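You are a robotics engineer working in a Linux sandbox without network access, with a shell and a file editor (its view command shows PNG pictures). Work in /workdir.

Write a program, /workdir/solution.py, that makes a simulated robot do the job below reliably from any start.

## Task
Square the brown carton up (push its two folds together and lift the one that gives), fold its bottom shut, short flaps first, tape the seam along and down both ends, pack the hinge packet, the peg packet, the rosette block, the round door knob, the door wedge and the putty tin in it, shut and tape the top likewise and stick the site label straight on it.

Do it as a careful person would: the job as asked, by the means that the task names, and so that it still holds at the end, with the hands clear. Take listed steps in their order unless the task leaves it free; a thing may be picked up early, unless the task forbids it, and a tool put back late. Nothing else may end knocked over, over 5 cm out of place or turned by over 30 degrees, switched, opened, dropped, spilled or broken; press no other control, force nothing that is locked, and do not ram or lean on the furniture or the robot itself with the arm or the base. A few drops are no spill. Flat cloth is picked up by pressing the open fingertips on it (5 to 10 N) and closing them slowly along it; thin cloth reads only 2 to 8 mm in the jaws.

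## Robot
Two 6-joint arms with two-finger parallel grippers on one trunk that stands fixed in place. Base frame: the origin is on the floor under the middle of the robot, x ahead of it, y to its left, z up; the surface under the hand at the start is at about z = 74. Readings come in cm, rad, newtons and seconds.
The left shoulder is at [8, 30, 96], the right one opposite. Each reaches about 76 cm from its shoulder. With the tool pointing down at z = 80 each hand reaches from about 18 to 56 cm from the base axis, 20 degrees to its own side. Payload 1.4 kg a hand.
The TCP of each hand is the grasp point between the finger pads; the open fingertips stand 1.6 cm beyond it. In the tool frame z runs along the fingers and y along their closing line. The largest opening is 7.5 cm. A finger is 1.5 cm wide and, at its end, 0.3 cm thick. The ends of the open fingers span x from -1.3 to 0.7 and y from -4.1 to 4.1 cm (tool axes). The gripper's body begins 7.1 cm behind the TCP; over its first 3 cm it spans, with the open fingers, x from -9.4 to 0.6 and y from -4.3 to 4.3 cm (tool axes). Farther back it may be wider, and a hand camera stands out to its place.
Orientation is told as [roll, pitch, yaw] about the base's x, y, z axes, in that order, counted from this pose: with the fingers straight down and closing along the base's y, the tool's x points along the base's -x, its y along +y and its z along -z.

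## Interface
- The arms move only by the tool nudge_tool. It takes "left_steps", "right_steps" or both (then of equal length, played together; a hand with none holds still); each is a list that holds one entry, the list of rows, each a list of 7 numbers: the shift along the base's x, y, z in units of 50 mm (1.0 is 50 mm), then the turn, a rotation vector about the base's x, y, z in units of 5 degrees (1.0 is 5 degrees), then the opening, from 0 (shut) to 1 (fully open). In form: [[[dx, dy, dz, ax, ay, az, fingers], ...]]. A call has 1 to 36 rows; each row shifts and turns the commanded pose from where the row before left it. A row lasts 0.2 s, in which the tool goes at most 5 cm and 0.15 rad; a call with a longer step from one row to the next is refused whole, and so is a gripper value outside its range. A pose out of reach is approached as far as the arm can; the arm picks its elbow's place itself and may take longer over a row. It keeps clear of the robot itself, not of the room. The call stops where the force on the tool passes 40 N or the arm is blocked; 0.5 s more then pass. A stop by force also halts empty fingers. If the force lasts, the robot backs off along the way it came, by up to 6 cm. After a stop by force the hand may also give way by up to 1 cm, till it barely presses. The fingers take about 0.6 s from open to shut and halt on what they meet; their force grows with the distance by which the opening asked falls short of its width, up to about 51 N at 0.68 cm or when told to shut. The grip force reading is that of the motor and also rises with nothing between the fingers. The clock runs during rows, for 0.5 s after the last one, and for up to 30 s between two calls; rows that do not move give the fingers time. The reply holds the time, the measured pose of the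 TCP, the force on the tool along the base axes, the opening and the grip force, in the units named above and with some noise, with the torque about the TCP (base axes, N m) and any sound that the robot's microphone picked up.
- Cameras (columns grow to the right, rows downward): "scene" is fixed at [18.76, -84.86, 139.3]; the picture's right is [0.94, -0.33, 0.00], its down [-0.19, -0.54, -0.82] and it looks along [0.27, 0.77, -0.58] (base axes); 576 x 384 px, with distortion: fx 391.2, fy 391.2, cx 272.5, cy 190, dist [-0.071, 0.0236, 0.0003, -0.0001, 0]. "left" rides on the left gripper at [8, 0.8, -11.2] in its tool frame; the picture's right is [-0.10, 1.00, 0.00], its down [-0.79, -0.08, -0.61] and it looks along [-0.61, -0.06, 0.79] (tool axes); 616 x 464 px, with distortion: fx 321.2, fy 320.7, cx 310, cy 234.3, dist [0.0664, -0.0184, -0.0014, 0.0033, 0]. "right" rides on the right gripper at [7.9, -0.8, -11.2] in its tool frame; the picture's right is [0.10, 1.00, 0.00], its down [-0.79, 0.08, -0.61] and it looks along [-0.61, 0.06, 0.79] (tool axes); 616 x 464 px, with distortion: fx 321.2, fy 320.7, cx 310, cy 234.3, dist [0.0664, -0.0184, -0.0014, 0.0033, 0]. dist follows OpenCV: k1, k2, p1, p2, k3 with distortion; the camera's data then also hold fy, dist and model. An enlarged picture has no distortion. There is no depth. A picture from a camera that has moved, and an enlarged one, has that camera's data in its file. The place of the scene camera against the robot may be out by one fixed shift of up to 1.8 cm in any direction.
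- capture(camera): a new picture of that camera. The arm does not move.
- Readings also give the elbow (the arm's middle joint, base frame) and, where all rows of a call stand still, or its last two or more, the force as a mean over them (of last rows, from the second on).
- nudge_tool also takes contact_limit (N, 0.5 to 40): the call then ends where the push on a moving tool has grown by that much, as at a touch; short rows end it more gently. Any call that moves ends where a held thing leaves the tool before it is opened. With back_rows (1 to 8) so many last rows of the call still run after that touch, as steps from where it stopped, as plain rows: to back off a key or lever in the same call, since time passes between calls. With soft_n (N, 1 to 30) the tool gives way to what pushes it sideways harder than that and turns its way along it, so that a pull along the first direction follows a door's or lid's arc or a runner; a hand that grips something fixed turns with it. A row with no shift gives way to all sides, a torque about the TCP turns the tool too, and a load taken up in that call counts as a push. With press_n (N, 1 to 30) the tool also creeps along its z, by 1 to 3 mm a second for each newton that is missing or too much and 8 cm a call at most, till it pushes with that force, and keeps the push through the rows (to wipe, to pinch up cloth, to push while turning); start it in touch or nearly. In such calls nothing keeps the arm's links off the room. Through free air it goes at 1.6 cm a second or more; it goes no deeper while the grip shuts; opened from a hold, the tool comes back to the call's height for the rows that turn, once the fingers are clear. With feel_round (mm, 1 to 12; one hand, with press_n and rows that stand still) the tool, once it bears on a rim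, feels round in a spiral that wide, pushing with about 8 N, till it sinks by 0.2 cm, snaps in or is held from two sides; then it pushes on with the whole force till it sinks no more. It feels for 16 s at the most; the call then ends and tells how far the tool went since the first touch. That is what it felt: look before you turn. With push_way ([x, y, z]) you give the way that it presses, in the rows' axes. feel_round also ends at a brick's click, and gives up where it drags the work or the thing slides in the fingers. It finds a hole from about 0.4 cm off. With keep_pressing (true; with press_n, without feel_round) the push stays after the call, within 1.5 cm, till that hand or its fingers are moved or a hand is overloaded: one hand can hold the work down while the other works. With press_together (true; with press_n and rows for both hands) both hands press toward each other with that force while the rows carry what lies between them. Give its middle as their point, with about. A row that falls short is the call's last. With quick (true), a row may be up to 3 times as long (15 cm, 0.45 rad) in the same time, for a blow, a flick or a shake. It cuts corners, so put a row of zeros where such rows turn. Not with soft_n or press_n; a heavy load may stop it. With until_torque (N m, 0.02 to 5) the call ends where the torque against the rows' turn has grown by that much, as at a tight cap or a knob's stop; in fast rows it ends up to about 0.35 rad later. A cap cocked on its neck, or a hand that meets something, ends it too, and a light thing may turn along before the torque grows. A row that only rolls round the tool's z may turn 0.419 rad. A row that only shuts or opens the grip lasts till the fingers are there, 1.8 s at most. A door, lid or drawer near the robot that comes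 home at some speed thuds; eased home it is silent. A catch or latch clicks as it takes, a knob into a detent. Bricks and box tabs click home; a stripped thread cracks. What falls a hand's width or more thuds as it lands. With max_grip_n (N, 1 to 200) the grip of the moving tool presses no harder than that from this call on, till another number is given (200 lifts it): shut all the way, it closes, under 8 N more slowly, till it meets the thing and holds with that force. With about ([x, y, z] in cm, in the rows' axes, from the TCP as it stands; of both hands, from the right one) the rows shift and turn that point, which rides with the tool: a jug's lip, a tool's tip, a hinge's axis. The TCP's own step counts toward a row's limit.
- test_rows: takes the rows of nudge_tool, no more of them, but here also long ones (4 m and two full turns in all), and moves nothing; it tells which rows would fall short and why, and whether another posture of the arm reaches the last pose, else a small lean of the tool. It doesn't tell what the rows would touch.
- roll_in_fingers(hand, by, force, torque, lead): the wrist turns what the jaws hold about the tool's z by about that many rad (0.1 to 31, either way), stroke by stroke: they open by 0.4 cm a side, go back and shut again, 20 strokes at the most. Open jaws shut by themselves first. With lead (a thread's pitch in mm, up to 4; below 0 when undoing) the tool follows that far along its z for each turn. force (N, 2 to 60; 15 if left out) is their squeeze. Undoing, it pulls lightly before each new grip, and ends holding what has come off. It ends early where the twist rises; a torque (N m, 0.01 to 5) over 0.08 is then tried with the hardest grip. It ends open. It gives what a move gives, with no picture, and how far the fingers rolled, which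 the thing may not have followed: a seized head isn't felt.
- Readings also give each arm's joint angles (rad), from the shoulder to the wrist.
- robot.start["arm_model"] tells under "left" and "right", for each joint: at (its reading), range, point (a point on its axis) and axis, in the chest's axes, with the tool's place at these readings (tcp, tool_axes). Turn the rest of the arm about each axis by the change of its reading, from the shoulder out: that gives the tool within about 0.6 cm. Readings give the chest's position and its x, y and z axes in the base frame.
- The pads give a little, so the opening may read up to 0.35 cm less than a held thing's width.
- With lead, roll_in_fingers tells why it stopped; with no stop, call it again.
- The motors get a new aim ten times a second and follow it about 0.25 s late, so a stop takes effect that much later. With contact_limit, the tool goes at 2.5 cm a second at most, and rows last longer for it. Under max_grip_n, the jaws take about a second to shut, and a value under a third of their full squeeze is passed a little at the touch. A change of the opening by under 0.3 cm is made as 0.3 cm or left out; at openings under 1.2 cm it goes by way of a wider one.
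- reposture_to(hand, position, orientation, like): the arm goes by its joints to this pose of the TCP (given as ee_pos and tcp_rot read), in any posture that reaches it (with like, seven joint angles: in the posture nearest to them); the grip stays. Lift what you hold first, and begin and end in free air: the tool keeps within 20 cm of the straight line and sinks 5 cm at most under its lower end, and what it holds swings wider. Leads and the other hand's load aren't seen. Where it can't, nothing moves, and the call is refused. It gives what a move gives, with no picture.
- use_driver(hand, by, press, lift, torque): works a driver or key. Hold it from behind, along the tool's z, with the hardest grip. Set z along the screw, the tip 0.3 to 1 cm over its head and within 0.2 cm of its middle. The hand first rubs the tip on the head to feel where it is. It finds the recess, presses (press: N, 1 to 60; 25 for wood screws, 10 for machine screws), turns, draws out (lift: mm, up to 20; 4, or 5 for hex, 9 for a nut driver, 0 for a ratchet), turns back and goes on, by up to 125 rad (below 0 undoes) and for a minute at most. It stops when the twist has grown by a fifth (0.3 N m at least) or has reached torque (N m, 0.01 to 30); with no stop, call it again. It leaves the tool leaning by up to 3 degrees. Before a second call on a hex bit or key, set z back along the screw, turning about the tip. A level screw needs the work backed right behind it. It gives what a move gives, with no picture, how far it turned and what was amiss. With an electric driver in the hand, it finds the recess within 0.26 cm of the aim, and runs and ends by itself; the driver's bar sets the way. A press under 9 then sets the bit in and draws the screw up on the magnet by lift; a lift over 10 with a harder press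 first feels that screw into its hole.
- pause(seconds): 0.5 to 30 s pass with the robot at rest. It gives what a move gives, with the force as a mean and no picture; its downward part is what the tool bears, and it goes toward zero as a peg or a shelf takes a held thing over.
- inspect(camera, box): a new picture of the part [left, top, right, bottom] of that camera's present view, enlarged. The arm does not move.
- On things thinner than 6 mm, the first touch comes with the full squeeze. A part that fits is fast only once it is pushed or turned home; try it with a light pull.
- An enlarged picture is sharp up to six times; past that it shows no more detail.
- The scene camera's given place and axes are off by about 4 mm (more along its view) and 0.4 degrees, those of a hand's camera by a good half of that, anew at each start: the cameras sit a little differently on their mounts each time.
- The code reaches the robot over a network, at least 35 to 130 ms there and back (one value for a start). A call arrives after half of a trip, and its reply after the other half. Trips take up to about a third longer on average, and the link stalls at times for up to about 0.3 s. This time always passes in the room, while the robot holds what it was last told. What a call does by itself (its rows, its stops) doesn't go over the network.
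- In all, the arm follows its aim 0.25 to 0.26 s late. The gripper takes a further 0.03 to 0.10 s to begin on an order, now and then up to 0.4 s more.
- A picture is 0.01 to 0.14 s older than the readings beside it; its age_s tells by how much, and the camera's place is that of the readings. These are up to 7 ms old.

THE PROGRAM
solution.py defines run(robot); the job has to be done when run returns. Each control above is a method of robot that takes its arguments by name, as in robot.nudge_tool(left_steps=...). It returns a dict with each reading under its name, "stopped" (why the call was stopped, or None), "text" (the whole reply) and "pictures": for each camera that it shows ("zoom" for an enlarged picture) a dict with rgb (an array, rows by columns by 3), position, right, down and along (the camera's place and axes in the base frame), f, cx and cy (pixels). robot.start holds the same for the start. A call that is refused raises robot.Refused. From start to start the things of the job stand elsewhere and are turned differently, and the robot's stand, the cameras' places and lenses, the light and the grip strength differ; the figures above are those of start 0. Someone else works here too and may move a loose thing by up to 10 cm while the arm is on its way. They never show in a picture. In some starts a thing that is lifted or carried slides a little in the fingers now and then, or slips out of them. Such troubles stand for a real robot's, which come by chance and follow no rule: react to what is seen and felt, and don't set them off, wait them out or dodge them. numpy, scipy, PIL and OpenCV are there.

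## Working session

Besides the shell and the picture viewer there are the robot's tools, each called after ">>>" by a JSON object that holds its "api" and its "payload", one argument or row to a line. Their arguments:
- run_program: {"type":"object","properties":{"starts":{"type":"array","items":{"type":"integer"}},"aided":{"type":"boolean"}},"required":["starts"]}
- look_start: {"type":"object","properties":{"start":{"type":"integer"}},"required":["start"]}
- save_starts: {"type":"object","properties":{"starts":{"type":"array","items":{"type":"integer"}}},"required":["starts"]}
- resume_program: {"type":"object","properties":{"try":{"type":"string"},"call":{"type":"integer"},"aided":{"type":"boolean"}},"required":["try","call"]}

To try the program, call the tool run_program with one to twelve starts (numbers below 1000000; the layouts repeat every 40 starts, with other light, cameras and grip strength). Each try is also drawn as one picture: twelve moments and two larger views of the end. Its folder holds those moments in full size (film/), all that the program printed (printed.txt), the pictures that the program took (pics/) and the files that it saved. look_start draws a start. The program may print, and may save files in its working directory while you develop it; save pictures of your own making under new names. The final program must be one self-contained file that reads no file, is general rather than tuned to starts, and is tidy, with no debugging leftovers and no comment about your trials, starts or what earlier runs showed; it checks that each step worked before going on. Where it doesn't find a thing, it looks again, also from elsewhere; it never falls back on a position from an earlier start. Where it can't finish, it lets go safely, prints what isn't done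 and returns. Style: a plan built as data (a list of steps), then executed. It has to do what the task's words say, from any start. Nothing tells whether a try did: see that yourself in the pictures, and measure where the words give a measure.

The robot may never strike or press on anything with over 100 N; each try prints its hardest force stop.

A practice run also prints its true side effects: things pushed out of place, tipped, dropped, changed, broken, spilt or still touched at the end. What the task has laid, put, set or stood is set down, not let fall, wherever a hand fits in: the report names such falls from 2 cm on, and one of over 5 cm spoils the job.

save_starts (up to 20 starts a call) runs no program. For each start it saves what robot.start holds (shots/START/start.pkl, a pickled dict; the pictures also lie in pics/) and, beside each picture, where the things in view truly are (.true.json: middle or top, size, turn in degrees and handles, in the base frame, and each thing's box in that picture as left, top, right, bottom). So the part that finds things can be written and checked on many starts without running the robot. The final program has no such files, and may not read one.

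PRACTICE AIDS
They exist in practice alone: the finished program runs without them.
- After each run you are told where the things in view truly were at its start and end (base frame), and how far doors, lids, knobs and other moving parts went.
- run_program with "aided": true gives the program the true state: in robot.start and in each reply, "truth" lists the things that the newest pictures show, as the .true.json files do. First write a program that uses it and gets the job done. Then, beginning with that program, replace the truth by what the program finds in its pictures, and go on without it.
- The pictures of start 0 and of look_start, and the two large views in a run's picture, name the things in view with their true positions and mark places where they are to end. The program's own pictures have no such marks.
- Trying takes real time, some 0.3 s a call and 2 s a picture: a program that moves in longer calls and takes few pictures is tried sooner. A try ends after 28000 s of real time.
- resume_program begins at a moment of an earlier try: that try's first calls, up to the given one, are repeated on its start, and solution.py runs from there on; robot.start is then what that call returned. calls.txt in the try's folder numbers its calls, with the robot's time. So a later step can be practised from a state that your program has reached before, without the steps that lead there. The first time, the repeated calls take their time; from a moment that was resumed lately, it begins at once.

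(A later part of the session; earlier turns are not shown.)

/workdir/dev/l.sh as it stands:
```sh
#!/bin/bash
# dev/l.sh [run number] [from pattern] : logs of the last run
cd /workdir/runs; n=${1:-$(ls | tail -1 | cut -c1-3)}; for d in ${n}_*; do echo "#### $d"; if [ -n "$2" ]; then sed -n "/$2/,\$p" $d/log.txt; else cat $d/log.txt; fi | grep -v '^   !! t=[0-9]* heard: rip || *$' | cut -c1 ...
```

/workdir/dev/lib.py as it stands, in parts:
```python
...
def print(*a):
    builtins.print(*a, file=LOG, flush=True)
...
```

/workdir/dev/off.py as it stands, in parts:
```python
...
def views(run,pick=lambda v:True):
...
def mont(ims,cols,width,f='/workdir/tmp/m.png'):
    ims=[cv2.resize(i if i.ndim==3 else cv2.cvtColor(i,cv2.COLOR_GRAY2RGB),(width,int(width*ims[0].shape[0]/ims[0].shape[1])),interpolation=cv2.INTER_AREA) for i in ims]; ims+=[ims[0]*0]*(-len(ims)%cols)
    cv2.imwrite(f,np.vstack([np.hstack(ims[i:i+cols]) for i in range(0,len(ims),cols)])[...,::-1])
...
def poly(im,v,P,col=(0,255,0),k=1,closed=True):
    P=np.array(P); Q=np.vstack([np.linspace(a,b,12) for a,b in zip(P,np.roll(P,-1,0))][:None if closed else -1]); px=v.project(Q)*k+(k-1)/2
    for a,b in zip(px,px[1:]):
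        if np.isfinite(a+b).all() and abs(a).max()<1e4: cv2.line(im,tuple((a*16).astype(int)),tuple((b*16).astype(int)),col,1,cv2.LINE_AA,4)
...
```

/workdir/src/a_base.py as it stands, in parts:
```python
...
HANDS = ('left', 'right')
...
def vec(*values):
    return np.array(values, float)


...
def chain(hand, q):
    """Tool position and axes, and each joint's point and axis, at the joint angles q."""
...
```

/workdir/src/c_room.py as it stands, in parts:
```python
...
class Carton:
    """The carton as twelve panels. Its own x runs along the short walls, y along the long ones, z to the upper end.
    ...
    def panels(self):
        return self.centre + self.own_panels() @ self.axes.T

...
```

>>> {"api": "run_program", "payload": {
  "starts": [0,1,7],
  "aided": true
}}

```text
start 0: the program ran to its end; ended at 106 s after 80 calls; force stops 1, the hardest at 40 N; side effects: none; picture: runs/074_start0/film.png
truly, at the start (base frame, cm): brown carton middle [43.5, 4.0, 74.2], turned -90.0 degrees; hinge packet middle [35.1, 28.1, 75.4], turned -179.0 degrees; brown carton inside top [39.0, 4.0, 82.8], turned -90.0 degrees; peg packet middle [32.9, 41.0, 75.7], turned -21.0 degrees; rosette block middle [62.6, 12.4, 75.2], turned -23.0 degrees; round door knob middle [46.6, 30.4, 75.9], turned 103.0 degrees; door wedge middle [59.4, 23.2, 75.5], turned -88.0 degrees; putty tin middle [63.4, 35.5, 75.7], turned -34.0 degrees; site label middle [42.0, -50.0, 81.5], turned -90.0 degrees; brown carton back bottom flap middle [34.1, -13.0, 75.2], turned to 0.0 degrees (shut 90.0, open 0.0); brown carton front bottom flap middle [34.1, 4.0, 74.2], turned to 0.0 degrees (shut 90.0, open 0.0); brown carton left bottom flap middle [34.5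, 7.5, 74.9], turned to 0.0 degrees (shut 90.0, open 0.0); brown carton right bottom flap middle [34.5, -16.5, 74.5], turned to -0.0 degrees (shut 90.0, open 0.0); brown carton back wall middle [43.5, -13.0, 75.2], turned to 178.0 degrees (shut 90.0, open 0.0); brown carton left wall middle [43.5, 7.5, 74.9], turned to 2.0 degrees (shut 90.0, open 0.0); brown carton right wall middle [43.5, -16.5, 74.5], turned to 2.0 degrees (shut 90.0, open 0.0)
truly, at the end (base frame, cm): brown carton middle [48.9, 11.8, 75.4], turned -84.0 degrees; hinge packet middle [35.1, 28.1, 75.4], turned -179.0 degrees; brown carton inside top [44.1, 10.9, 83.9], turned -84.0 degrees; peg packet middle [32.9, 41.0, 75.7], turned -21.0 degrees; rosette block middle [64.9, 12.8, 75.2], turned -18.0 degrees; round door knob middle [46.6, 30.4, 75.9], turned 103.0 degrees; door wedge middle [59.6, 23.5, 75.5], turned -88.0 degrees; putty tin middle [63.4, 35.5, 75.7], turned -34.0 degrees; site label middle [42.0, -50.0, 81.5], turned -90.0 degrees; brown carton front bottom flap middle [39.6, 10.9, 75.1], turned to 1.1 degrees (shut 90.0, open 0.0); brown carton back bottom flap middle [41.3, -6.0, 75.2], turned to -1.0 degrees (shut 90.0, open 0.0); brown carton left bottom flap middle [39.6, 14.4, 75.9], turned to -0.8 degrees (shut 90.0, open 0.0); brown carton right bottom flap middle [42.0, -9.5, 74.4], turned to 1.3 degrees (shut 90.0, open 0.0); brown carton right wall middle [51.0, -8.6, 74.8], turned to 2.0 degrees (shut 90.0, open 0.0); brown carton back wall middle [50.6, -5.1, 75.6], turned to 178.0 degrees (shut 90.0, open 0.0); brown carton left wall middle [48.5, 15.3, 76.3], turned to 2.0 degrees (shut 90.0, open 0.0)
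truly, parts that move: brown carton back bottom flap turns from 90 (shut) to 0 (open) degrees: 0 at the start, -1 to 0.7 on the way, -1 at the end; brown carton front bottom flap turns from 90 (shut) to 0 (open) degrees: 0 at the start, -2.2 to 1.1 on the way, 1.1 at the end; brown carton left bottom flap turns from 90 (shut) to 0 (open) degrees: 0 at the start, -0.8 to 2.5 on the way, -0.8 at the end; brown carton right bottom flap turns from 90 (shut) to 0 (open) degrees: -0 at the start, -0.3 to 1.3 on the way, 1.3 at the end; brown carton back wall turns from 90 (shut) to 0 (open) degrees: 178 at the start, 178 to 178 on the way, 178 at the end; brown carton left wall turns from 90 (shut) to 0 (open) degrees: 2 at the start, 2 to 2 on the way, 2 at the end; brown carton right wall turns from 90 (shut) to 0 (open) degrees: 2 at the start, 2 to 2 on the way, 2 at the end; brown carton back top flap turns from 90 (shut) to 0 (open) degrees: 0 at the start, 0 to 0 on the way, 0 at the end

start 1: the program ran to its end; ended at 282 s after 162 calls; force stops 0; side effects: site tape gun is still touched; picture: runs/074_start1/film.png
truly, at the start (base frame, cm): brown carton middle [51.4, 7.5, 74.2], turned -82.0 degrees; hinge packet middle [55.8, 35.1, 75.4], turned 174.0 degrees; brown carton inside top [47.0, 6.9, 82.8], turned -82.0 degrees; peg packet middle [41.8, 29.2, 75.7], turned 12.0 degrees; rosette block middle [58.8, 25.9, 75.2], turned -161.0 degrees; round door knob middle [71.4, 27.9, 75.9], turned -109.0 degrees; door wedge middle [66.3, 39.3, 75.5], turned -24.0 degrees; putty tin middle [47.2, 49.9, 75.7], turned 116.0 degrees; site label middle [51.7, -48.6, 81.5], turned -111.0 degrees; brown carton front bottom flap middle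 [42.1, 6.2, 74.2], turned to 0.0 degrees (shut 90.0, open 0.0); brown carton back bottom flap middle [44.5, -10.6, 75.2], turned to 0.0 degrees (shut 90.0, open 0.0); brown carton left bottom flap middle [42.0, 9.8, 74.9], turned to 0.0 degrees (shut 90.0, open 0.0); brown carton right bottom flap middle [45.4, -14.0, 74.5], turned to -0.0 degrees (shut 90.0, open 0.0); brown carton back wall middle [53.8, -9.3, 75.2], turned to 178.0 degrees (shut 90.0, open 0.0); brown carton left wall middle [50.9, 11.0, 74.9], turned to 2.0 degrees (shut 90.0, open 0.0); brown carton front top flap middle [60.7, 8.8, 74.2], turned to 0.0 degrees (shut 90.0, open 0.0)
truly, at the end (base frame, cm): brown carton middle [34.5, -6.9, 87.6], turned -89.0 degrees; hinge packet middle [55.8, 35.1, 75.4], turned 174.0 degrees; brown carton inside top [43.2, -6.7, 92.1], turned -89.0 degrees; peg packet middle [41.8, 29.2, 75.7], turned 12.0 degrees; rosette block middle [58.8, 26.1, 75.2], turned -161.0 degrees; round door knob middle [71.4, 27.9, 75.9], turned -109.0 degrees; door wedge middle [66.3, 39.3, 75.5], turned -24.0 degrees; putty tin middle [47.2, 49.9, 75.7], turned 116.0 degrees; site label middle [51.7, -48.6, 81.5], turned -111.0 degrees; blue tape gun middle [43.1, 4.6, 102.5], turned 79.0 degrees; brown carton left bottom flap middle [42.9, 1.0, 91.6], turned to 99.7 degrees (shut 90.0, open 0.0); brown carton front bottom flap middle [38.8, -6.8, 92.7], turned to 90.5 degrees (shut 90.0, open 0.0); brown carton back bottom flap middle [47.6, -7.1, 92.7], turned to 90.4 degrees (shut 90.0, open 0.0); brown carton left wall middle [42.9, 5.3, 87.6], turned to 88.2 degrees (shut 90.0, open 0.0); brown carton right bottom flap middle [43.5, -14.8, 91.8], turned to 97.5 degrees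 (shut 90.0, open 0.0); brown carton back wall middle [51.9, -7.0, 87.6], turned to 91.8 degrees (shut 90.0, open 0.0)
truly, parts that move: brown carton front bottom flap turns from 90 (shut) to 0 (open) degrees: 0 at the start, -1.5 to 90.6 on the way, 90.5 at the end; brown carton back bottom flap turns from 90 (shut) to 0 (open) degrees: 0 at the start, -2.4 to 90.5 on the way, 90.4 at the end; brown carton left bottom flap turns from 90 (shut) to 0 (open) degrees: 0 at the start, 0 to 168 on the way, 99.7 at the end; brown carton right bottom flap turns from 90 (shut) to 0 (open) degrees: -0 at the start, -0.9 to 166.4 on the way, 97.5 at the end; brown carton back wall turns from 90 (shut) to 0 (open) degrees: 178 at the start, 45 to 178 on the way, 91.8 at the end; brown carton left wall turns from 90 (shut) to 0 (open) degrees: 2 at the start, 2 to 126.6 on the way, 88.2 at the end; brown carton front top flap turns from 90 (shut) to 0 (open) degrees: 0 at the start, 0 to 1 on the way, 1 at the end; brown carton left top flap turns from 90 (shut) to 0 (open) degrees: 0 at the start, -0.2 to 1.3 on the way, -0.2 at the end

start 7: the program ran to its end; ended at 147 s after 107 calls; force stops 0; side effects: none; picture: runs/074_start7/film.png
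truly, at the start (base frame, cm): brown carton middle [38.5, 24.0, 74.2], turned -90.0 degrees; hinge packet middle [50.3, 41.2, 75.4], turned 5.0 degrees; brown carton inside top [34.0, 24.0, 82.8], turned -90.0 degrees; peg packet middle [27.4, 49.8, 75.7], turned -84.0 degrees; rosette block middle [57.2, 30.5, 75.2], turned 14.0 degrees; round door knob middle [58.5, 55.0, 75.9], turned -109.0 degrees; door wedge middle [28.2, 61.7, 75.5], turned 146.0 degrees; putty tin middle [37.0, 43.8, 75.7], turned 153.0 degrees; site label middle [37.0, -30.0, 81.5], turned -90.0 degrees; brown carton back bottom flap middle [29.1, 7.0, 75.2], turned to 0.0 degrees (shut 90.0, open 0.0); brown carton back wall middle [38.5, 7.0, 75.2], turned to 178.0 degrees (shut 90.0, open 0.0); brown carton left bottom flap middle [29.5, 27.5, 74.9], turned to 0.0 degrees (shut 90.0, open 0.0); blue tape gun middle [40.9, -15.3, 76.9], turned 5.0 degrees; brown carton left wall middle [38.5, 27.5, 74.9], turned to 2.0 degrees (shut 90.0, open 0.0); brown carton back top flap middle [47.9, 7.0, 75.2], turned to 0.0 degrees (shut 90.0, open 0.0); brown carton front bottom flap middle [29.1, 24.0, 74.2], turned to 0.0 degrees (shut 90.0, open 0.0)
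truly, at the end (base frame, cm): brown carton middle [43.3, 23.2, 74.2], turned -85.0 degrees; hinge packet middle [50.3, 41.2, 75.4], turned 5.0 degrees; brown carton inside top [38.8, 22.9, 82.8], turned -85.0 degrees; peg packet middle [27.4, 49.8, 75.7], turned -84.0 degrees; rosette block middle [59.2, 30.7, 75.2], turned 5.0 degrees; round door knob middle [58.5, 55.0, 75.9], turned -109.0 degrees; door wedge middle [28.2, 61.7, 75.5], turned 146.0 degrees; putty tin middle [37.0, 43.8, 75.7], turned 153.0 degrees; site label middle [37.0, -30.0, 81.5], turned -90.0 degrees; brown carton front bottom flap middle [33.9, 22.5, 74.2], turned to 0.0 degrees (shut 90.0, open 0.0); brown carton left bottom flap middle [34.0, 26.0, 74.9], turned to 0.0 degrees (shut 90.0, open 0.0); brown carton back bottom flap middle [35.3, 5.5, 75.1], turned to 0.2 degrees (shut 90.0, open 0.0); brown carton left wall middle [43.0, 26.7, 74.9], turned to 2.0 degrees (shut 90.0, open 0.0); brown carton right bottom flap middle [36.0, 2.1, 74.5], turned to -0.1 degrees (shut 90.0, open 0.0); brown carton back wall middle [44.7, 6.3, 75.2], turned to 178.0 degrees (shut 90.0, open 0.0); brown carton back top flap middle [54.0, 7.1, 75.2], turned to 0.0 degrees (shut 90.0, open 0.0)
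truly, parts that move: brown carton back bottom flap turns from 90 (shut) to 0 (open) degrees: 0 at the start, 0 to 0.2 on the way, 0.2 at the end; brown carton back wall turns from 90 (shut) to 0 (open) degrees: 178 at the start, 178 to 178 on the way, 178 at the end; brown carton left bottom flap turns from 90 (shut) to 0 (open) degrees: 0 at the start, 0 to 0 on the way, 0 at the end; brown carton left wall turns from 90 (shut) to 0 (open) degrees: 2 at the start, 2 to 2 on the way, 2 at the end; brown carton back top flap turns from 90 (shut) to 0 (open) degrees: 0 at the start, 0 to 0 on the way, 0 at the end; brown carton front bottom flap turns from 90 (shut) to 0 (open) degrees: 0 at the start, 0 to 0 on the way, 0 at the end; brown carton left top flap turns from 90 (shut) to 0 (open) degrees: 0 at the start, 0 to 0 on the way, 0 at the end; brown carton front top flap turns from 90 (shut) to 0 (open) degrees: 0 at the start, 0 to 0 on the way, 0 at the end
```

```bash
cd /workdir && W=150 dev/l.sh "" "== 2 "
```

```text
#### 074_start0
== 2 park_gun t=68.7 call=51 cpu=1
   seen xy=[45.7 -4.4] yaw=2 skew=-88 up=[0 0 0 1] lo=[0 0 0 0]
== 3 bring_carton t=82.6 call=59 cpu=0
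ledge 0.77 0.28 -0.13
   <40> t=105 xy=[45.7 -2.4] yaw=11 skew=-88 up=[ 2  0 -2  0] lo=[0 0 0 0] DZ=9.0 TILT=40 op 0.0 5.08
   !! t=106 stopped in row 5 (left hand): the force on the tool passed its limit at 40 N (the readings are from after the stop); the commanded pose is
FAILED in 4 square_up t=106 Trouble('a move was stopped')  | require:28 < move:291 < go:330 < square_up:887
[fail] t=106 l p=[31.9  3.3 75.3] dp=[ 0.5  1.2 -1. ] dR=[3. 1. 1.] P=[ -0.7  -1.6 -12.3] op=0.0 gf=0.1
[fail] t=106 r p=[ 45.1 -16.3  88.8] dp=[0. 0. 0.] dR=[0. 0. 0.] P=[0. 0. 0.] op=4.98 gf=0.1
#### 074_start1
== 2 park_gun t=74.4 call=51 cpu=1
   seen xy=[52.8 -0.8] yaw=7 skew=-88 up=[0 0 0 0] lo=[0 0 0 0] DZ=0.4 TILT=1
== 3 bring_carton t=88.5 call=59 cpu=0
ledge -0.03 0.56 0.03
   <40> t=110 xy=[52.8  0.7] yaw=7 skew=-56 up=[0 0 0 0] lo=[0 0 0 0] op 0.0 5.02
   <90> t=113 xy=[52.   7.5] yaw=7 skew=-2 up=[0 0 0 0] lo=[0 0 0 0] op 0.0 5.02
   <139> t=116 xy=[51.2 13.7] yaw=7 skew=45 up=[0 0 0 0] lo=[0 0 0 0] op 0.0 4.98
   seen xy=[52.3  5.6] yaw=7 skew=-15 up=[0 0 0 0] lo=[1 0 0 0]
== 4 square_up t=126.9 call=82 cpu=0
   <at> t=133 xy=[52.3  5.6] yaw=7 skew=-15 up=[0 0 0 0] lo=[1 0 0 0] op 5.28 7.49
   <lifted> t=136 xy=[51.2  5.4] yaw=7 skew=-15 up=[ 0  0  0 -1] lo=[1 0 0 0] DZ=3.0 TILT=14 op 3.38 7.49
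   <pinch> t=137 xy=[50.9  5.3] yaw=6 skew=-15 up=[ 0  0  0 -2] lo=[1 0 0 0] DZ=3.6 TILT=17 op 0.27 7.49
   <down> t=143 xy=[46.8  4.2] yaw=-1 skew=-33 up=[0 0 0 3] lo=[1 0 0 0] DZ=6.3 TILT=90 op 0.27 7.49
   seen xy=[47.2  4.6] yaw=-2 skew=-28 up=[0 0 0 1] lo=[1 0 1 0]
== 5 stand_up t=150.8 call=95 cpu=0
   <racked> t=161 xy=[44.7 -1. ] yaw=-11 skew=37 up=[ 4  0  0 -1] lo=[1 0 1 0] op 0.27 0.27
   <creased> t=167 xy=[44.7 -0.6] yaw=2 skew=-4 up=[ 4 -1 -1 -1] lo=[1 0 1 0] op 0.27 0.27
   <creased> t=170 xy=[44.7 -0.6] yaw=1 skew=-2 up=[ 2  1 -1 -1] lo=[1 0 1 0] op 0.27 0.27
   seen xy=[44.7 -0.8] yaw=1 skew=-4 up=[ 2 10 -1 -1] lo=[0 0 1 0]
== 6 true_up t=175.5 call=108 cpu=0
   <over> t=187 xy=[44.5 -1.7] yaw=2 skew=-2 up=[168 166  -1  -1] lo=[0 0 1 0] op 7.49 7.49
   seen xy=[44.5 -1.7] yaw=2 skew=-2 up=[99 98 -2 -2] lo=[0 0 1 0]
== 7 fold_short_flaps t=192.5 call=116 cpu=0
   <pinch> t=200 xy=[43.8 -1.8] yaw=1 skew=-1 up=[99 98  0  0] lo=[0 0 1 0] op 0.27 0.27
   <48> t=202 xy=[44.5 -5.1] yaw=-2 skew=1 up=[99 98 47 47] lo=[0 0 1 0] op 0.27 0.27
   <near> t=204 xy=[44.5 -5.2] yaw=-2 skew=0 up=[99 98 59 48] lo=[0 0 1 0] op 0.27 0.27
   <trap> t=205 xy=[44.3 -5.3] yaw=-2 skew=-2 up=[99 98 62 59] lo=[0 0 1 0] op 0.27 0.3
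   <out> t=207 xy=[43.5 -4. ] yaw=1 skew=-2 up=[99 98 68 64] lo=[0 0 1 0] op 1.06 0.27
   <straddle> t=213 xy=[43.3 -3.8] yaw=1 skew=-2 up=[99 98 73 66] lo=[0 0 1 0] op 5.66 0.27
   <right out> t=216 xy=[43.2 -5. ] yaw=0 skew=-2 up=[99 98 77 69] lo=[0 0 1 0] op 5.66 0.8
   seen xy=[43.2 -4.9] yaw=0 skew=-2 up=[99 98 90 90] lo=[0 0 1 0]
== 8 fold_long_flaps t=220.2 call=132 cpu=0
   <taken> t=239  centre err [0.1 0.3 0. ] rot [ 0. -0. -1.]
   <near> t=249  centre err [1.6 0.6 0.9] rot [-0.  1. -0.] roller [ -0.  -15.2  -6.2] P [ 2.  1. -2.] xy=[43.3 -4.9] yaw=0 skew=-2 up=[99 98 90 90] l
   <touch> t=252  centre err [1.6 1.2 0.9] rot [-0.  0.  1.] roller [ -0.8 -13.7  -7.3] P [-0.  4.  1.] xy=[43.3 -4.9] yaw=0 skew=-2 up=[99 98 90 90] 
   !! t=259 heard: rip, rip, rip, rip || 
   <top> t=259  centre err [1.5 0.9 0.6] rot [-0.  1.  0.] roller [ 0.7 -1.   0.8] P [-0.  1. -9.] xy=[43.3 -4.9] yaw=0 skew=-2 up=[100  98  91  90] l
   !! t=273 heard: rip, rip, rip, snap || 
   <end> t=273  centre err [1.8 0.9 0.2] rot [-0.  0.  0.] roller [ 0.  11.6 -0.2] P [ 0. -0.  0.] xy=[43.2 -6.6] yaw=1 skew=-2 up=[100  98  91  90] l
   <cut> t=275  centre err [2.  0.8 0.1] rot [ 0. -0.  0.] roller [ 0.3 15.2 -1. ] P [-0. -0. -0.] xy=[43.2 -6.6] yaw=1 skew=-2 up=[100  98  91  90] l
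   <cut> t=276  centre err [ 1.9  0.9 -0.1] rot [-0.  0.  1.] roller [ 0.4 14.9 -3.8] P [ 1.  0. -1.] xy=[43.2 -6.6] yaw=1 skew=-2 up=[100  98  91  90
   <cut> t=278  centre err [1.9 0.7 0.2] rot [-0.  0.  1.] roller [ 0.4 15.5 -5.8] P [-0. -0. -0.] xy=[43.2 -6.9] yaw=1 skew=-2 up=[100  98  91  90] l
   <cut> t=279  centre err [1.7 0.7 0.3] rot [-0.  1.  1.] roller [ 0.7 16.6 -5.1] P [-0. -0. -1.] xy=[43.2 -6.9] yaw=1 skew=-2 up=[100  98  90  90] l
   <cut> t=280  centre err [1.7 0.7 0.4] rot [-0.  0.  0.] roller [ 0.4 17.3 -4.3] P [ 0. -0. -1.] xy=[43.2 -6.9] yaw=1 skew=-2 up=[100  98  90  90] l
   <cut> t=282  centre err [1.6 0.7 0.3] rot [-0.  1.  1.] roller [ 0.6 17.4 -3.4] P [ 0.  0. -1.] xy=[43.2 -6.9] yaw=1 skew=-2 up=[100  98  90  90] l
FAILED in 9 tape_seam t=282 Trouble('the tape is not cut')  | require:28 < tape_seam:1256
[fail] t=282 l p=[19.5 48.4 98.9] dp=[0.1 0.1 0. ] dR=[0. 0. 1.] P=[ 0.   0.2 -1. ] op=4.71 gf=0.1
[fail] t=282 r p=[ 43.2   4.9 111.3] dp=[0.1 0.1 1.1] dR=[ 2. -2. -0.] P=[ 0.2  0.3 -1.1] op=2.17 gf=54.2
#### 074_start7
== 2 park_gun t=70.5 call=51 cpu=1
   seen xy=[39.1 12.3] yaw=1 skew=-88 up=[0 0 0 0] lo=[0 0 0 0] DZ=0.4 TILT=1
   seen xy=[44.  13.1] yaw=5 skew=-88 up=[0 0 0 0] lo=[0 0 0 0] DZ=0.4 TILT=1
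   seen xy=[44.1 12.5] yaw=5 skew=-88 up=[0 0 0 0] lo=[0 0 0 0] DZ=0.4 TILT=1
== 3 bring_carton t=109.8 call=83 cpu=0
ledge -0.41 0.24 -0.13
   <40> t=134 xy=[44.  14.8] yaw=5 skew=-88 up=[0 0 0 0] lo=[0 0 0 0] op 0.0 4.99
   <90> t=136 xy=[44.  14.8] yaw=5 skew=-88 up=[0 0 0 0] lo=[0 0 0 0] op 0.0 4.99
   <139> t=140 xy=[44.  14.8] yaw=5 skew=-88 up=[0 0 0 0] lo=[0 0 0 0] op 0.0 4.99
FAILED in 4 square_up t=146 Trouble('the left hand cannot reach [ 30.  39. 107.]')  | require:28 < solve:310 < solve:1302 < move:282 < travel:721 < wa
[fail] t=146 l p=[27.7 18.  78.4] dp=[ 0.1 -0.2  0.1] dR=[-1. -1. -0.] P=[-9.2 -1.  12.1] op=0.0 gf=45.6
[fail] t=146 r p=[42.8  2.2 97.1] dp=[0.4 0.3 0.2] dR=[ 1. -1.  0.] P=[-0.6 -0.3  0.1] op=4.99 gf=0.0
```

```bash
cd /workdir; cat dev/sq2.py | head -60
```

```text
def square(b):
    c,e,n,yaw=flat_frame(b)
    RL=rpy(-25,0,yaw); RR=rpy(-5,-20,yaw)
    low=lambda: tipof(b,'right')
    pl=c-12.7*e; pr=c+30.0*e-n*0.5
    b.move(left=[(tip(pl+6*Z,RL),RL,0)],right=[(tip(pr+12*Z,RR),RR,0),(tip(pr+6*Z,RR),)])
    b.move(left=[(tip(pl+1.5*Z,RL),)],right=[(tip(pr+1.5*Z,RR),)],step=1.5)
    b.move(left=[(tip(pl-.3*Z,RL),)],right=[(tip(pr-.1*Z,RR),)],step=.4,rest=1)
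    zr=low()[2]-TABLE
    pr=pr+Z*(zr+.3)
    b.move(right=[(tip(pr,RR),),(tip(pr-2.5*e,RR),),(None,None,None,-4*e)],step=0.5)
    pr=pr+e*((low()-pr)@e)
    b.move(right=[(tip(pr,RR),None,None,-9*e),(tip(pr+1.8*Z,RR),)],step=0.5)
    b.move(right=[(None,None,None,-e*28)],left=[(None,None,None,e*22)])
    th=180-b.truth['brown carton back wall']['now']; print('th',round(th,1))
    assert th>4 or DRY
    B=pr-17*e
    def arc(a,R=RR,s=2.5):
        return against(B+17*(e*np.cos(np.radians(a))+Z*np.sin(np.radians(a)))+.7*Z-.5*e,-e,R,s)
    b.move(right=[(arc(12,s=.7),None,None,-14*e),(arc(25,s=1.2),None,None,-7*e),(arc(40,s=2),None,None,-4*e),(arc(60),None,None,-2.5*e),(arc(75),),(arc(88),)],left=[(None,None,None,12*e),(None,None,None,6*e),(None,None,None,3*e)],step=1.5); carton_state(b,'88')
    b.move(right=[(arc(a),None,None,0*e) for a in (70,50,35,22)]+[(arc(22)+2*e,)],step=2); carton_state(b,'22')
    RF=rpy(30,-18,yaw)
    def fork(a,up=0.0,w=5.0):
        E=B+17*(e*np.cos(np.radians(a))+Z*np.sin(np.radians(a)))+(.7+up)*Z-.5*e
        return E-Z*w/2-e*w/2/np.tan(np.radians(max(a,60)))+RF[:,1]*w/2-RF[:,2]*1.6
    b.move(right=[(arc(22)+2*e+5*Z,),(fork(22,4)+3.2*e,RF,5/7.5),(fork(22,0)+3.2*e,)],step=2)
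    b.move(right=[(fork(a,0),None,None,-2.5*e-Z*(a>50)*2) for a in (22,40,60,75,90)],step=1.5); carton_state(b,'90')
    B=B+8*e
    b.move(left=[(tip(pl+1.2*Z,RL),None,None,2*e),(tip(pl+8*e+1.2*Z,RL),)],right=[(None,),(fork(90),)],step=1.5); carton_state(b,'shift')
    b.move(right=[(fork(97),None,None,-1.5*e-6*Z)],step=1); b.show('press',['right']); carton_state(b,'press')
    b.move(left=[(tip(pl+2*Z+4*e,RL),None,None,0*e),(tip(pl+10*Z-3*e,RL),),(vec(33,30,100),rpy())]); carton_state(b,'lfree')
    assert DRY or b.truth['brown carton back wall']['now']<100
    b.move(right=[(fork(a),None,None,-1*e-6*Z) for a in (110,122,135,139)],step=1.5,rest=1); b.show('135',['right']); carton_state(b,'135')
    b.move(right=[(fork(a),None,None,-6*Z) for a in (125,110,98,90)],step=1.0); carton_state(b,'90'); b.show('90',['right'])
    b.memo.update(B=B,e=e,n=n,yaw=yaw)
```

View /workdir/runs/074_start1/film.png

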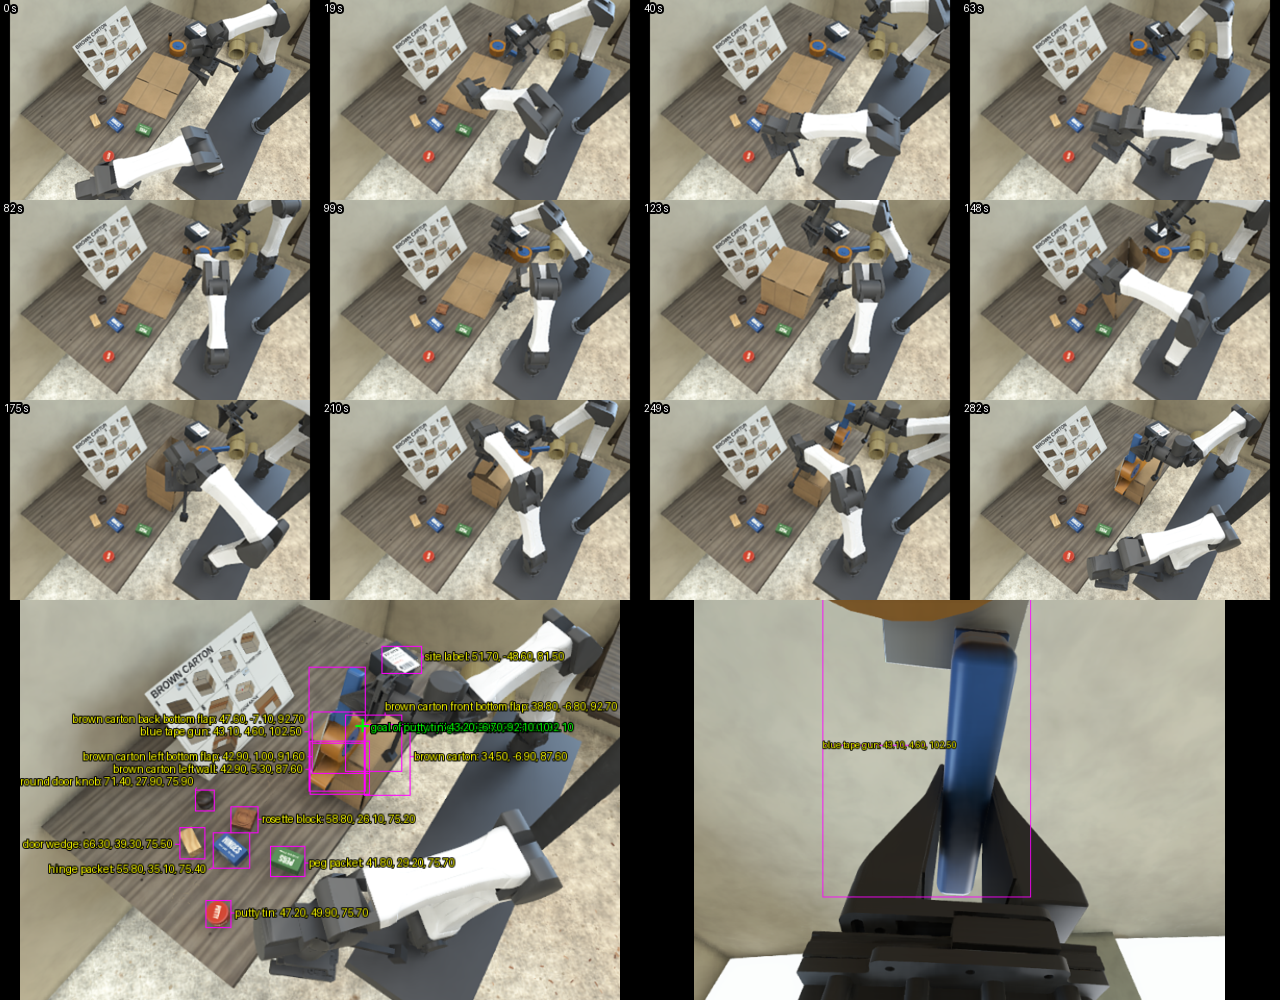

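```bash
cd /workdir && cat dev/off.py; sed -n 1,75p src/b_calib.py
```

```text
"""offline: from off import *  -> all of src + views(run)"""
import sys,glob,pickle,os,json,time,numpy as np
np.set_printoptions(precision=2,suppress=True,linewidth=170,legacy='1.25')
exec(''.join(open(f).read() for f in sorted(glob.glob('/workdir/src/*.py'))))
def note(*a): print(*a)
import types
SOL = sys.modules['sol'] = types.ModuleType('sol')
for _c in (Thing, Carton): _c.__module__ = 'sol'; setattr(SOL, _c.__name__, _c)
def views(run,pick=lambda v:True):
    d=f'/workdir/runs/{run}'; D=pickle.load(open(d+'/views.pkl','rb'))
    if not os.path.exists(d+'/sums.pkl'): pickle.dump({int(cv2.imread(f).sum()):f for f in glob.glob(d+'/pics/*.png')},open(d+'/sums.pkl','wb'))
    S=pickle.load(open(d+'/sums.pkl','rb')); out=[]
    for w in D['views']:
        v=View.__new__(View); v.__dict__.update(w)
        if not pick(v) or v.sum not in S: continue
        v.file=S[v.sum]; v.rgb=cv2.imread(v.file)[...,::-1].copy(); v.free=np.full(v.rgb.shape[:2],255,np.uint8)
        if v.camera in HANDS: cv2.fillPoly(v.free,[FINGER_OUTLINE],0)
        out.append(v)
    return out,D
def mont(ims,cols,width,f='/workdir/tmp/m.png'):
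    ims=[cv2.resize(i if i.ndim==3 else cv2.cvtColor(i,cv2.COLOR_GRAY2RGB),(width,int(width*ims[0].shape[0]/ims[0].shape[1])),interpolation=cv2.INTER_AREA) for i in ims]; ims+=[ims[0]*0]*(-len(ims)%cols)
    cv2.imwrite(f,np.vstack([np.hstack(ims[i:i+cols]) for i in range(0,len(ims),cols)])[...,::-1])
def recal(run):
    """survey views of a run, calibrated afresh (cached)"""
    V,D=views(run); f=f'/workdir/runs/{run}/cal.pkl'; V=V[:22]
    if not os.path.exists(f):
        for v in V: v.eye,v.axes=v.given
        found,_=adjust(V[1:]); V[0].correct(None,found['scene'][1]); pickle.dump((found,[(v.eye,v.axes) for v in V]),open(f,'wb'))
    found,P=pickle.load(open(f,'rb'))
    for v,p in zip(V,P): v.eye,v.axes=p; v.arms={h:(q+found[h][0],o) for h,(q,o) in v.arms.items()}
    return V,D
def poly(im,v,P,col=(0,255,0),k=1,closed=True):
    P=np.array(P); Q=np.vstack([np.linspace(a,b,12) for a,b in zip(P,np.roll(P,-1,0))][:None if closed else -1]); px=v.project(Q)*k+(k-1)/2
    for a,b in zip(px,px[1:]):
        if np.isfinite(a+b).all() and abs(a).max()<1e4: cv2.line(im,tuple((a*16).astype(int)),tuple((b*16).astype(int)),col,1,cv2.LINE_AA,4)
def drawblock(im,v,t,col=(0,255,0),k=1):
    C=lambda z:[t.centre+t.axes@(t.size/2*vec(a,b,z)) for a,b in((1,1),(1,-1),(-1,-1),(-1,1))]
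    poly(im,v,C(1),col,k); poly(im,v,C(-1),col,k)
    for a,b in zip(C(1),C(-1)): poly(im,v,[a,b],col,k,False)
def snap(run,name,nth=0):
    S=[s for s in pickle.load(open(f'/workdir/runs/{run}/state.pkl','rb')).values() if s['name']==name][nth]
    b=Bot.__new__(Bot); b.arm={h:Arm.__new__(Arm) for h in HANDS}
    for h in HANDS: b.arm[h].__dict__.update(S['arms'][h])
    b.left,b.right=b.arm['left'],b.arm['right']; b.things,b.known,b.mount=S['things'],S['known'],S['mount']; return b


# ---------------------------------------------------------------- pictures

FINGER_OUTLINE = np.array([(0, 464), (40, 340), (200, 170), (245, 170), (250, 335), (375, 335), (375, 160),
                           (425, 160), (616, 330), (616, 464)])


class View:
    """A picture with the place and axes of its camera."""

    def __init__(self, camera, picture, arms):
        self.camera, self.rgb = camera, np.ascontiguousarray(picture['rgb'])
        self.lens = np.array([[picture['f'], 0, picture['cx']], [0, picture.get('fy', picture['f']), picture['cy']],
                              [0, 0, 1.0]])
        self.distortion = np.array(picture.get('dist', np.zeros(5)), float)
        axes = np.column_stack([picture[k] for k in ('right', 'down', 'along')])
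        self.given = (np.array(picture['position'], float), Rotation.from_matrix(axes).as_matrix())
        self.eye, self.axes = self.given
        self.read = joints(camera, *arms[camera].read_at)[0] if camera in HANDS else None
        self.arms = {h: (arm.angles(), arm.opening) for h, arm in arms.items()}
        self.free = np.full(self.rgb.shape[:2], 255, np.uint8)
        if camera in HANDS:
            cv2.fillPoly(self.free, [FINGER_OUTLINE], 0)

    def correct(self, offset, mount):
        """Sets the camera right; returns how it shifts and turns with each joint's offset and with its mount."""
        eye, axes = self.given
        by_joints = np.zeros((6, 6))
        if self.camera in HANDS:
            p0, R0 = chain(self.camera, self.read)[:2]
            p, R, points, ways = chain(self.camera, self.read + offset)
            eye, axes = p + R @ R0.T @ (eye - p0), R @ R0.T @ axes
            by_joints = np.vstack([np.cross(ways, eye - points).T, ways.T])
        base = axes if self.camera in HANDS else np.eye(3)
        self.eye, self.axes = eye + base @ mount[:3], spin(base @ mount[3:]) @ axes
        return np.hstack([by_joints, np.kron(np.eye(2), base)])

    def project(self, points):
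        d = (np.asarray(points, float) - self.eye) @ self.axes
        depth = np.where(d[..., 2] > 0.5, d[..., 2], np.nan)
        x, y = d[..., 0] / depth, d[..., 1] / depth
        k1, k2, p1, p2, _ = self.distortion
        r = np.where(x * x + y * y < 2.0, x * x + y * y, np.nan)
        gain = 1 + r * (k1 + r * k2)
        x, y = x * gain + 2 * p1 * x * y + p2 * (r + 2 * x * x), y * gain + p1 * (r + 2 * y * y) + 2 * p2 * x * y
        return np.stack([self.lens[0, 0] * x + self.lens[0, 2], self.lens[1, 1] * y + self.lens[1, 2]], -1)

    def sample(self, image, points):
        """The image's values at a two-dimensional array of points; 0 outside the picture."""
        pixels = np.nan_to_num(self.project(points), nan=-9).astype(np.float32)
        return cv2.remap(image, pixels[..., 0], pixels[..., 1], cv2.INTER_LINEAR)


def sheet(xs, ys, z):
    """A level grid of points; rows run along x."""
    return np.stack(np.broadcast_arrays(xs[:, None], ys[None, :], float(z)), -1)


# ---------------------------------------------------------------- calibration

OFFSET_SPREAD = np.radians([1.5, 1.0, 1.0, 3.0, 2.0, 2.0])


def features(view, cell=0.1):
    """Distinct spots of a picture, described as they look from straight above."""
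    grid = sheet(np.arange(20, 90, cell), np.arange(-65, 70, cell), TABLE + 1.5)
    image = view.sample(cv2.cvtColor(view.rgb, cv2.COLOR_RGB2GRAY), grid)
    valid = cv2.erode((view.sample(view.free, grid) > 250).astype(np.uint8), np.ones((9, 9), np.uint8))
    left, top, width, height = cv2.boundingRect(valid)
    part = np.s_[top:top + height, left:left + width]
    spots, looks = cv2.SIFT_create(1500, contrastThreshold=0.015).detectAndCompute(image[part], valid[part])
    if len(spots) < 2:
        return None
    places = grid[top, left] + np.array([s.pt for s in spots]) @ np.array([Y, X]) * cell
```

```bash
cd /workdir && cat > tmp/a.py <<'E'
import sys; sys.path.insert(0,'/workdir/dev')
from off import *
ims=[]
for run in ('074_start0','074_start1','074_start7'):
    V,D=views(run,lambda v:v.tag=='square_up' and v.camera in HANDS)
    for v in V[:2]:
        im=v.rgb.copy(); c=Carton(**v.expect)
        for P in c.panels(): poly(im,v,P)
        p,R=chain(v.camera,v.arms[v.camera][0])[:2]
        for s in (1,-1): poly(im,v,[p+R@vec(x,s*v.arms[v.camera][1]/2,1.6) for x in(-.6,.7)],(255,0,0),closed=False)
        ims.append(im)
    print(run,{h:np.degrees(D['offset'][h]).round(1) for h in HANDS})
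mont(ims,2,616)
E
python3 tmp/a.py
```

```text
074_start0 {'left': array([-0.6,  1. , -0.3,  4. ,  0.1,  0.4]), 'right': array([-0.8,  0.3,  0.1,  3.2, -2.4, -0.5])}
074_start1 {'left': array([-1.9,  0.3,  0.3,  0.4, -1.3, -1.9]), 'right': array([ 0.8,  0.1, -0.1, -2.1, -0.5,  0.6])}
074_start7 {'left': array([ 0.2,  0.8, -0.2, -1.6, -2.7, -2.4]), 'right': array([-1.5,  0.6,  0.1,  0.6, -0.8,  0.2])}
```

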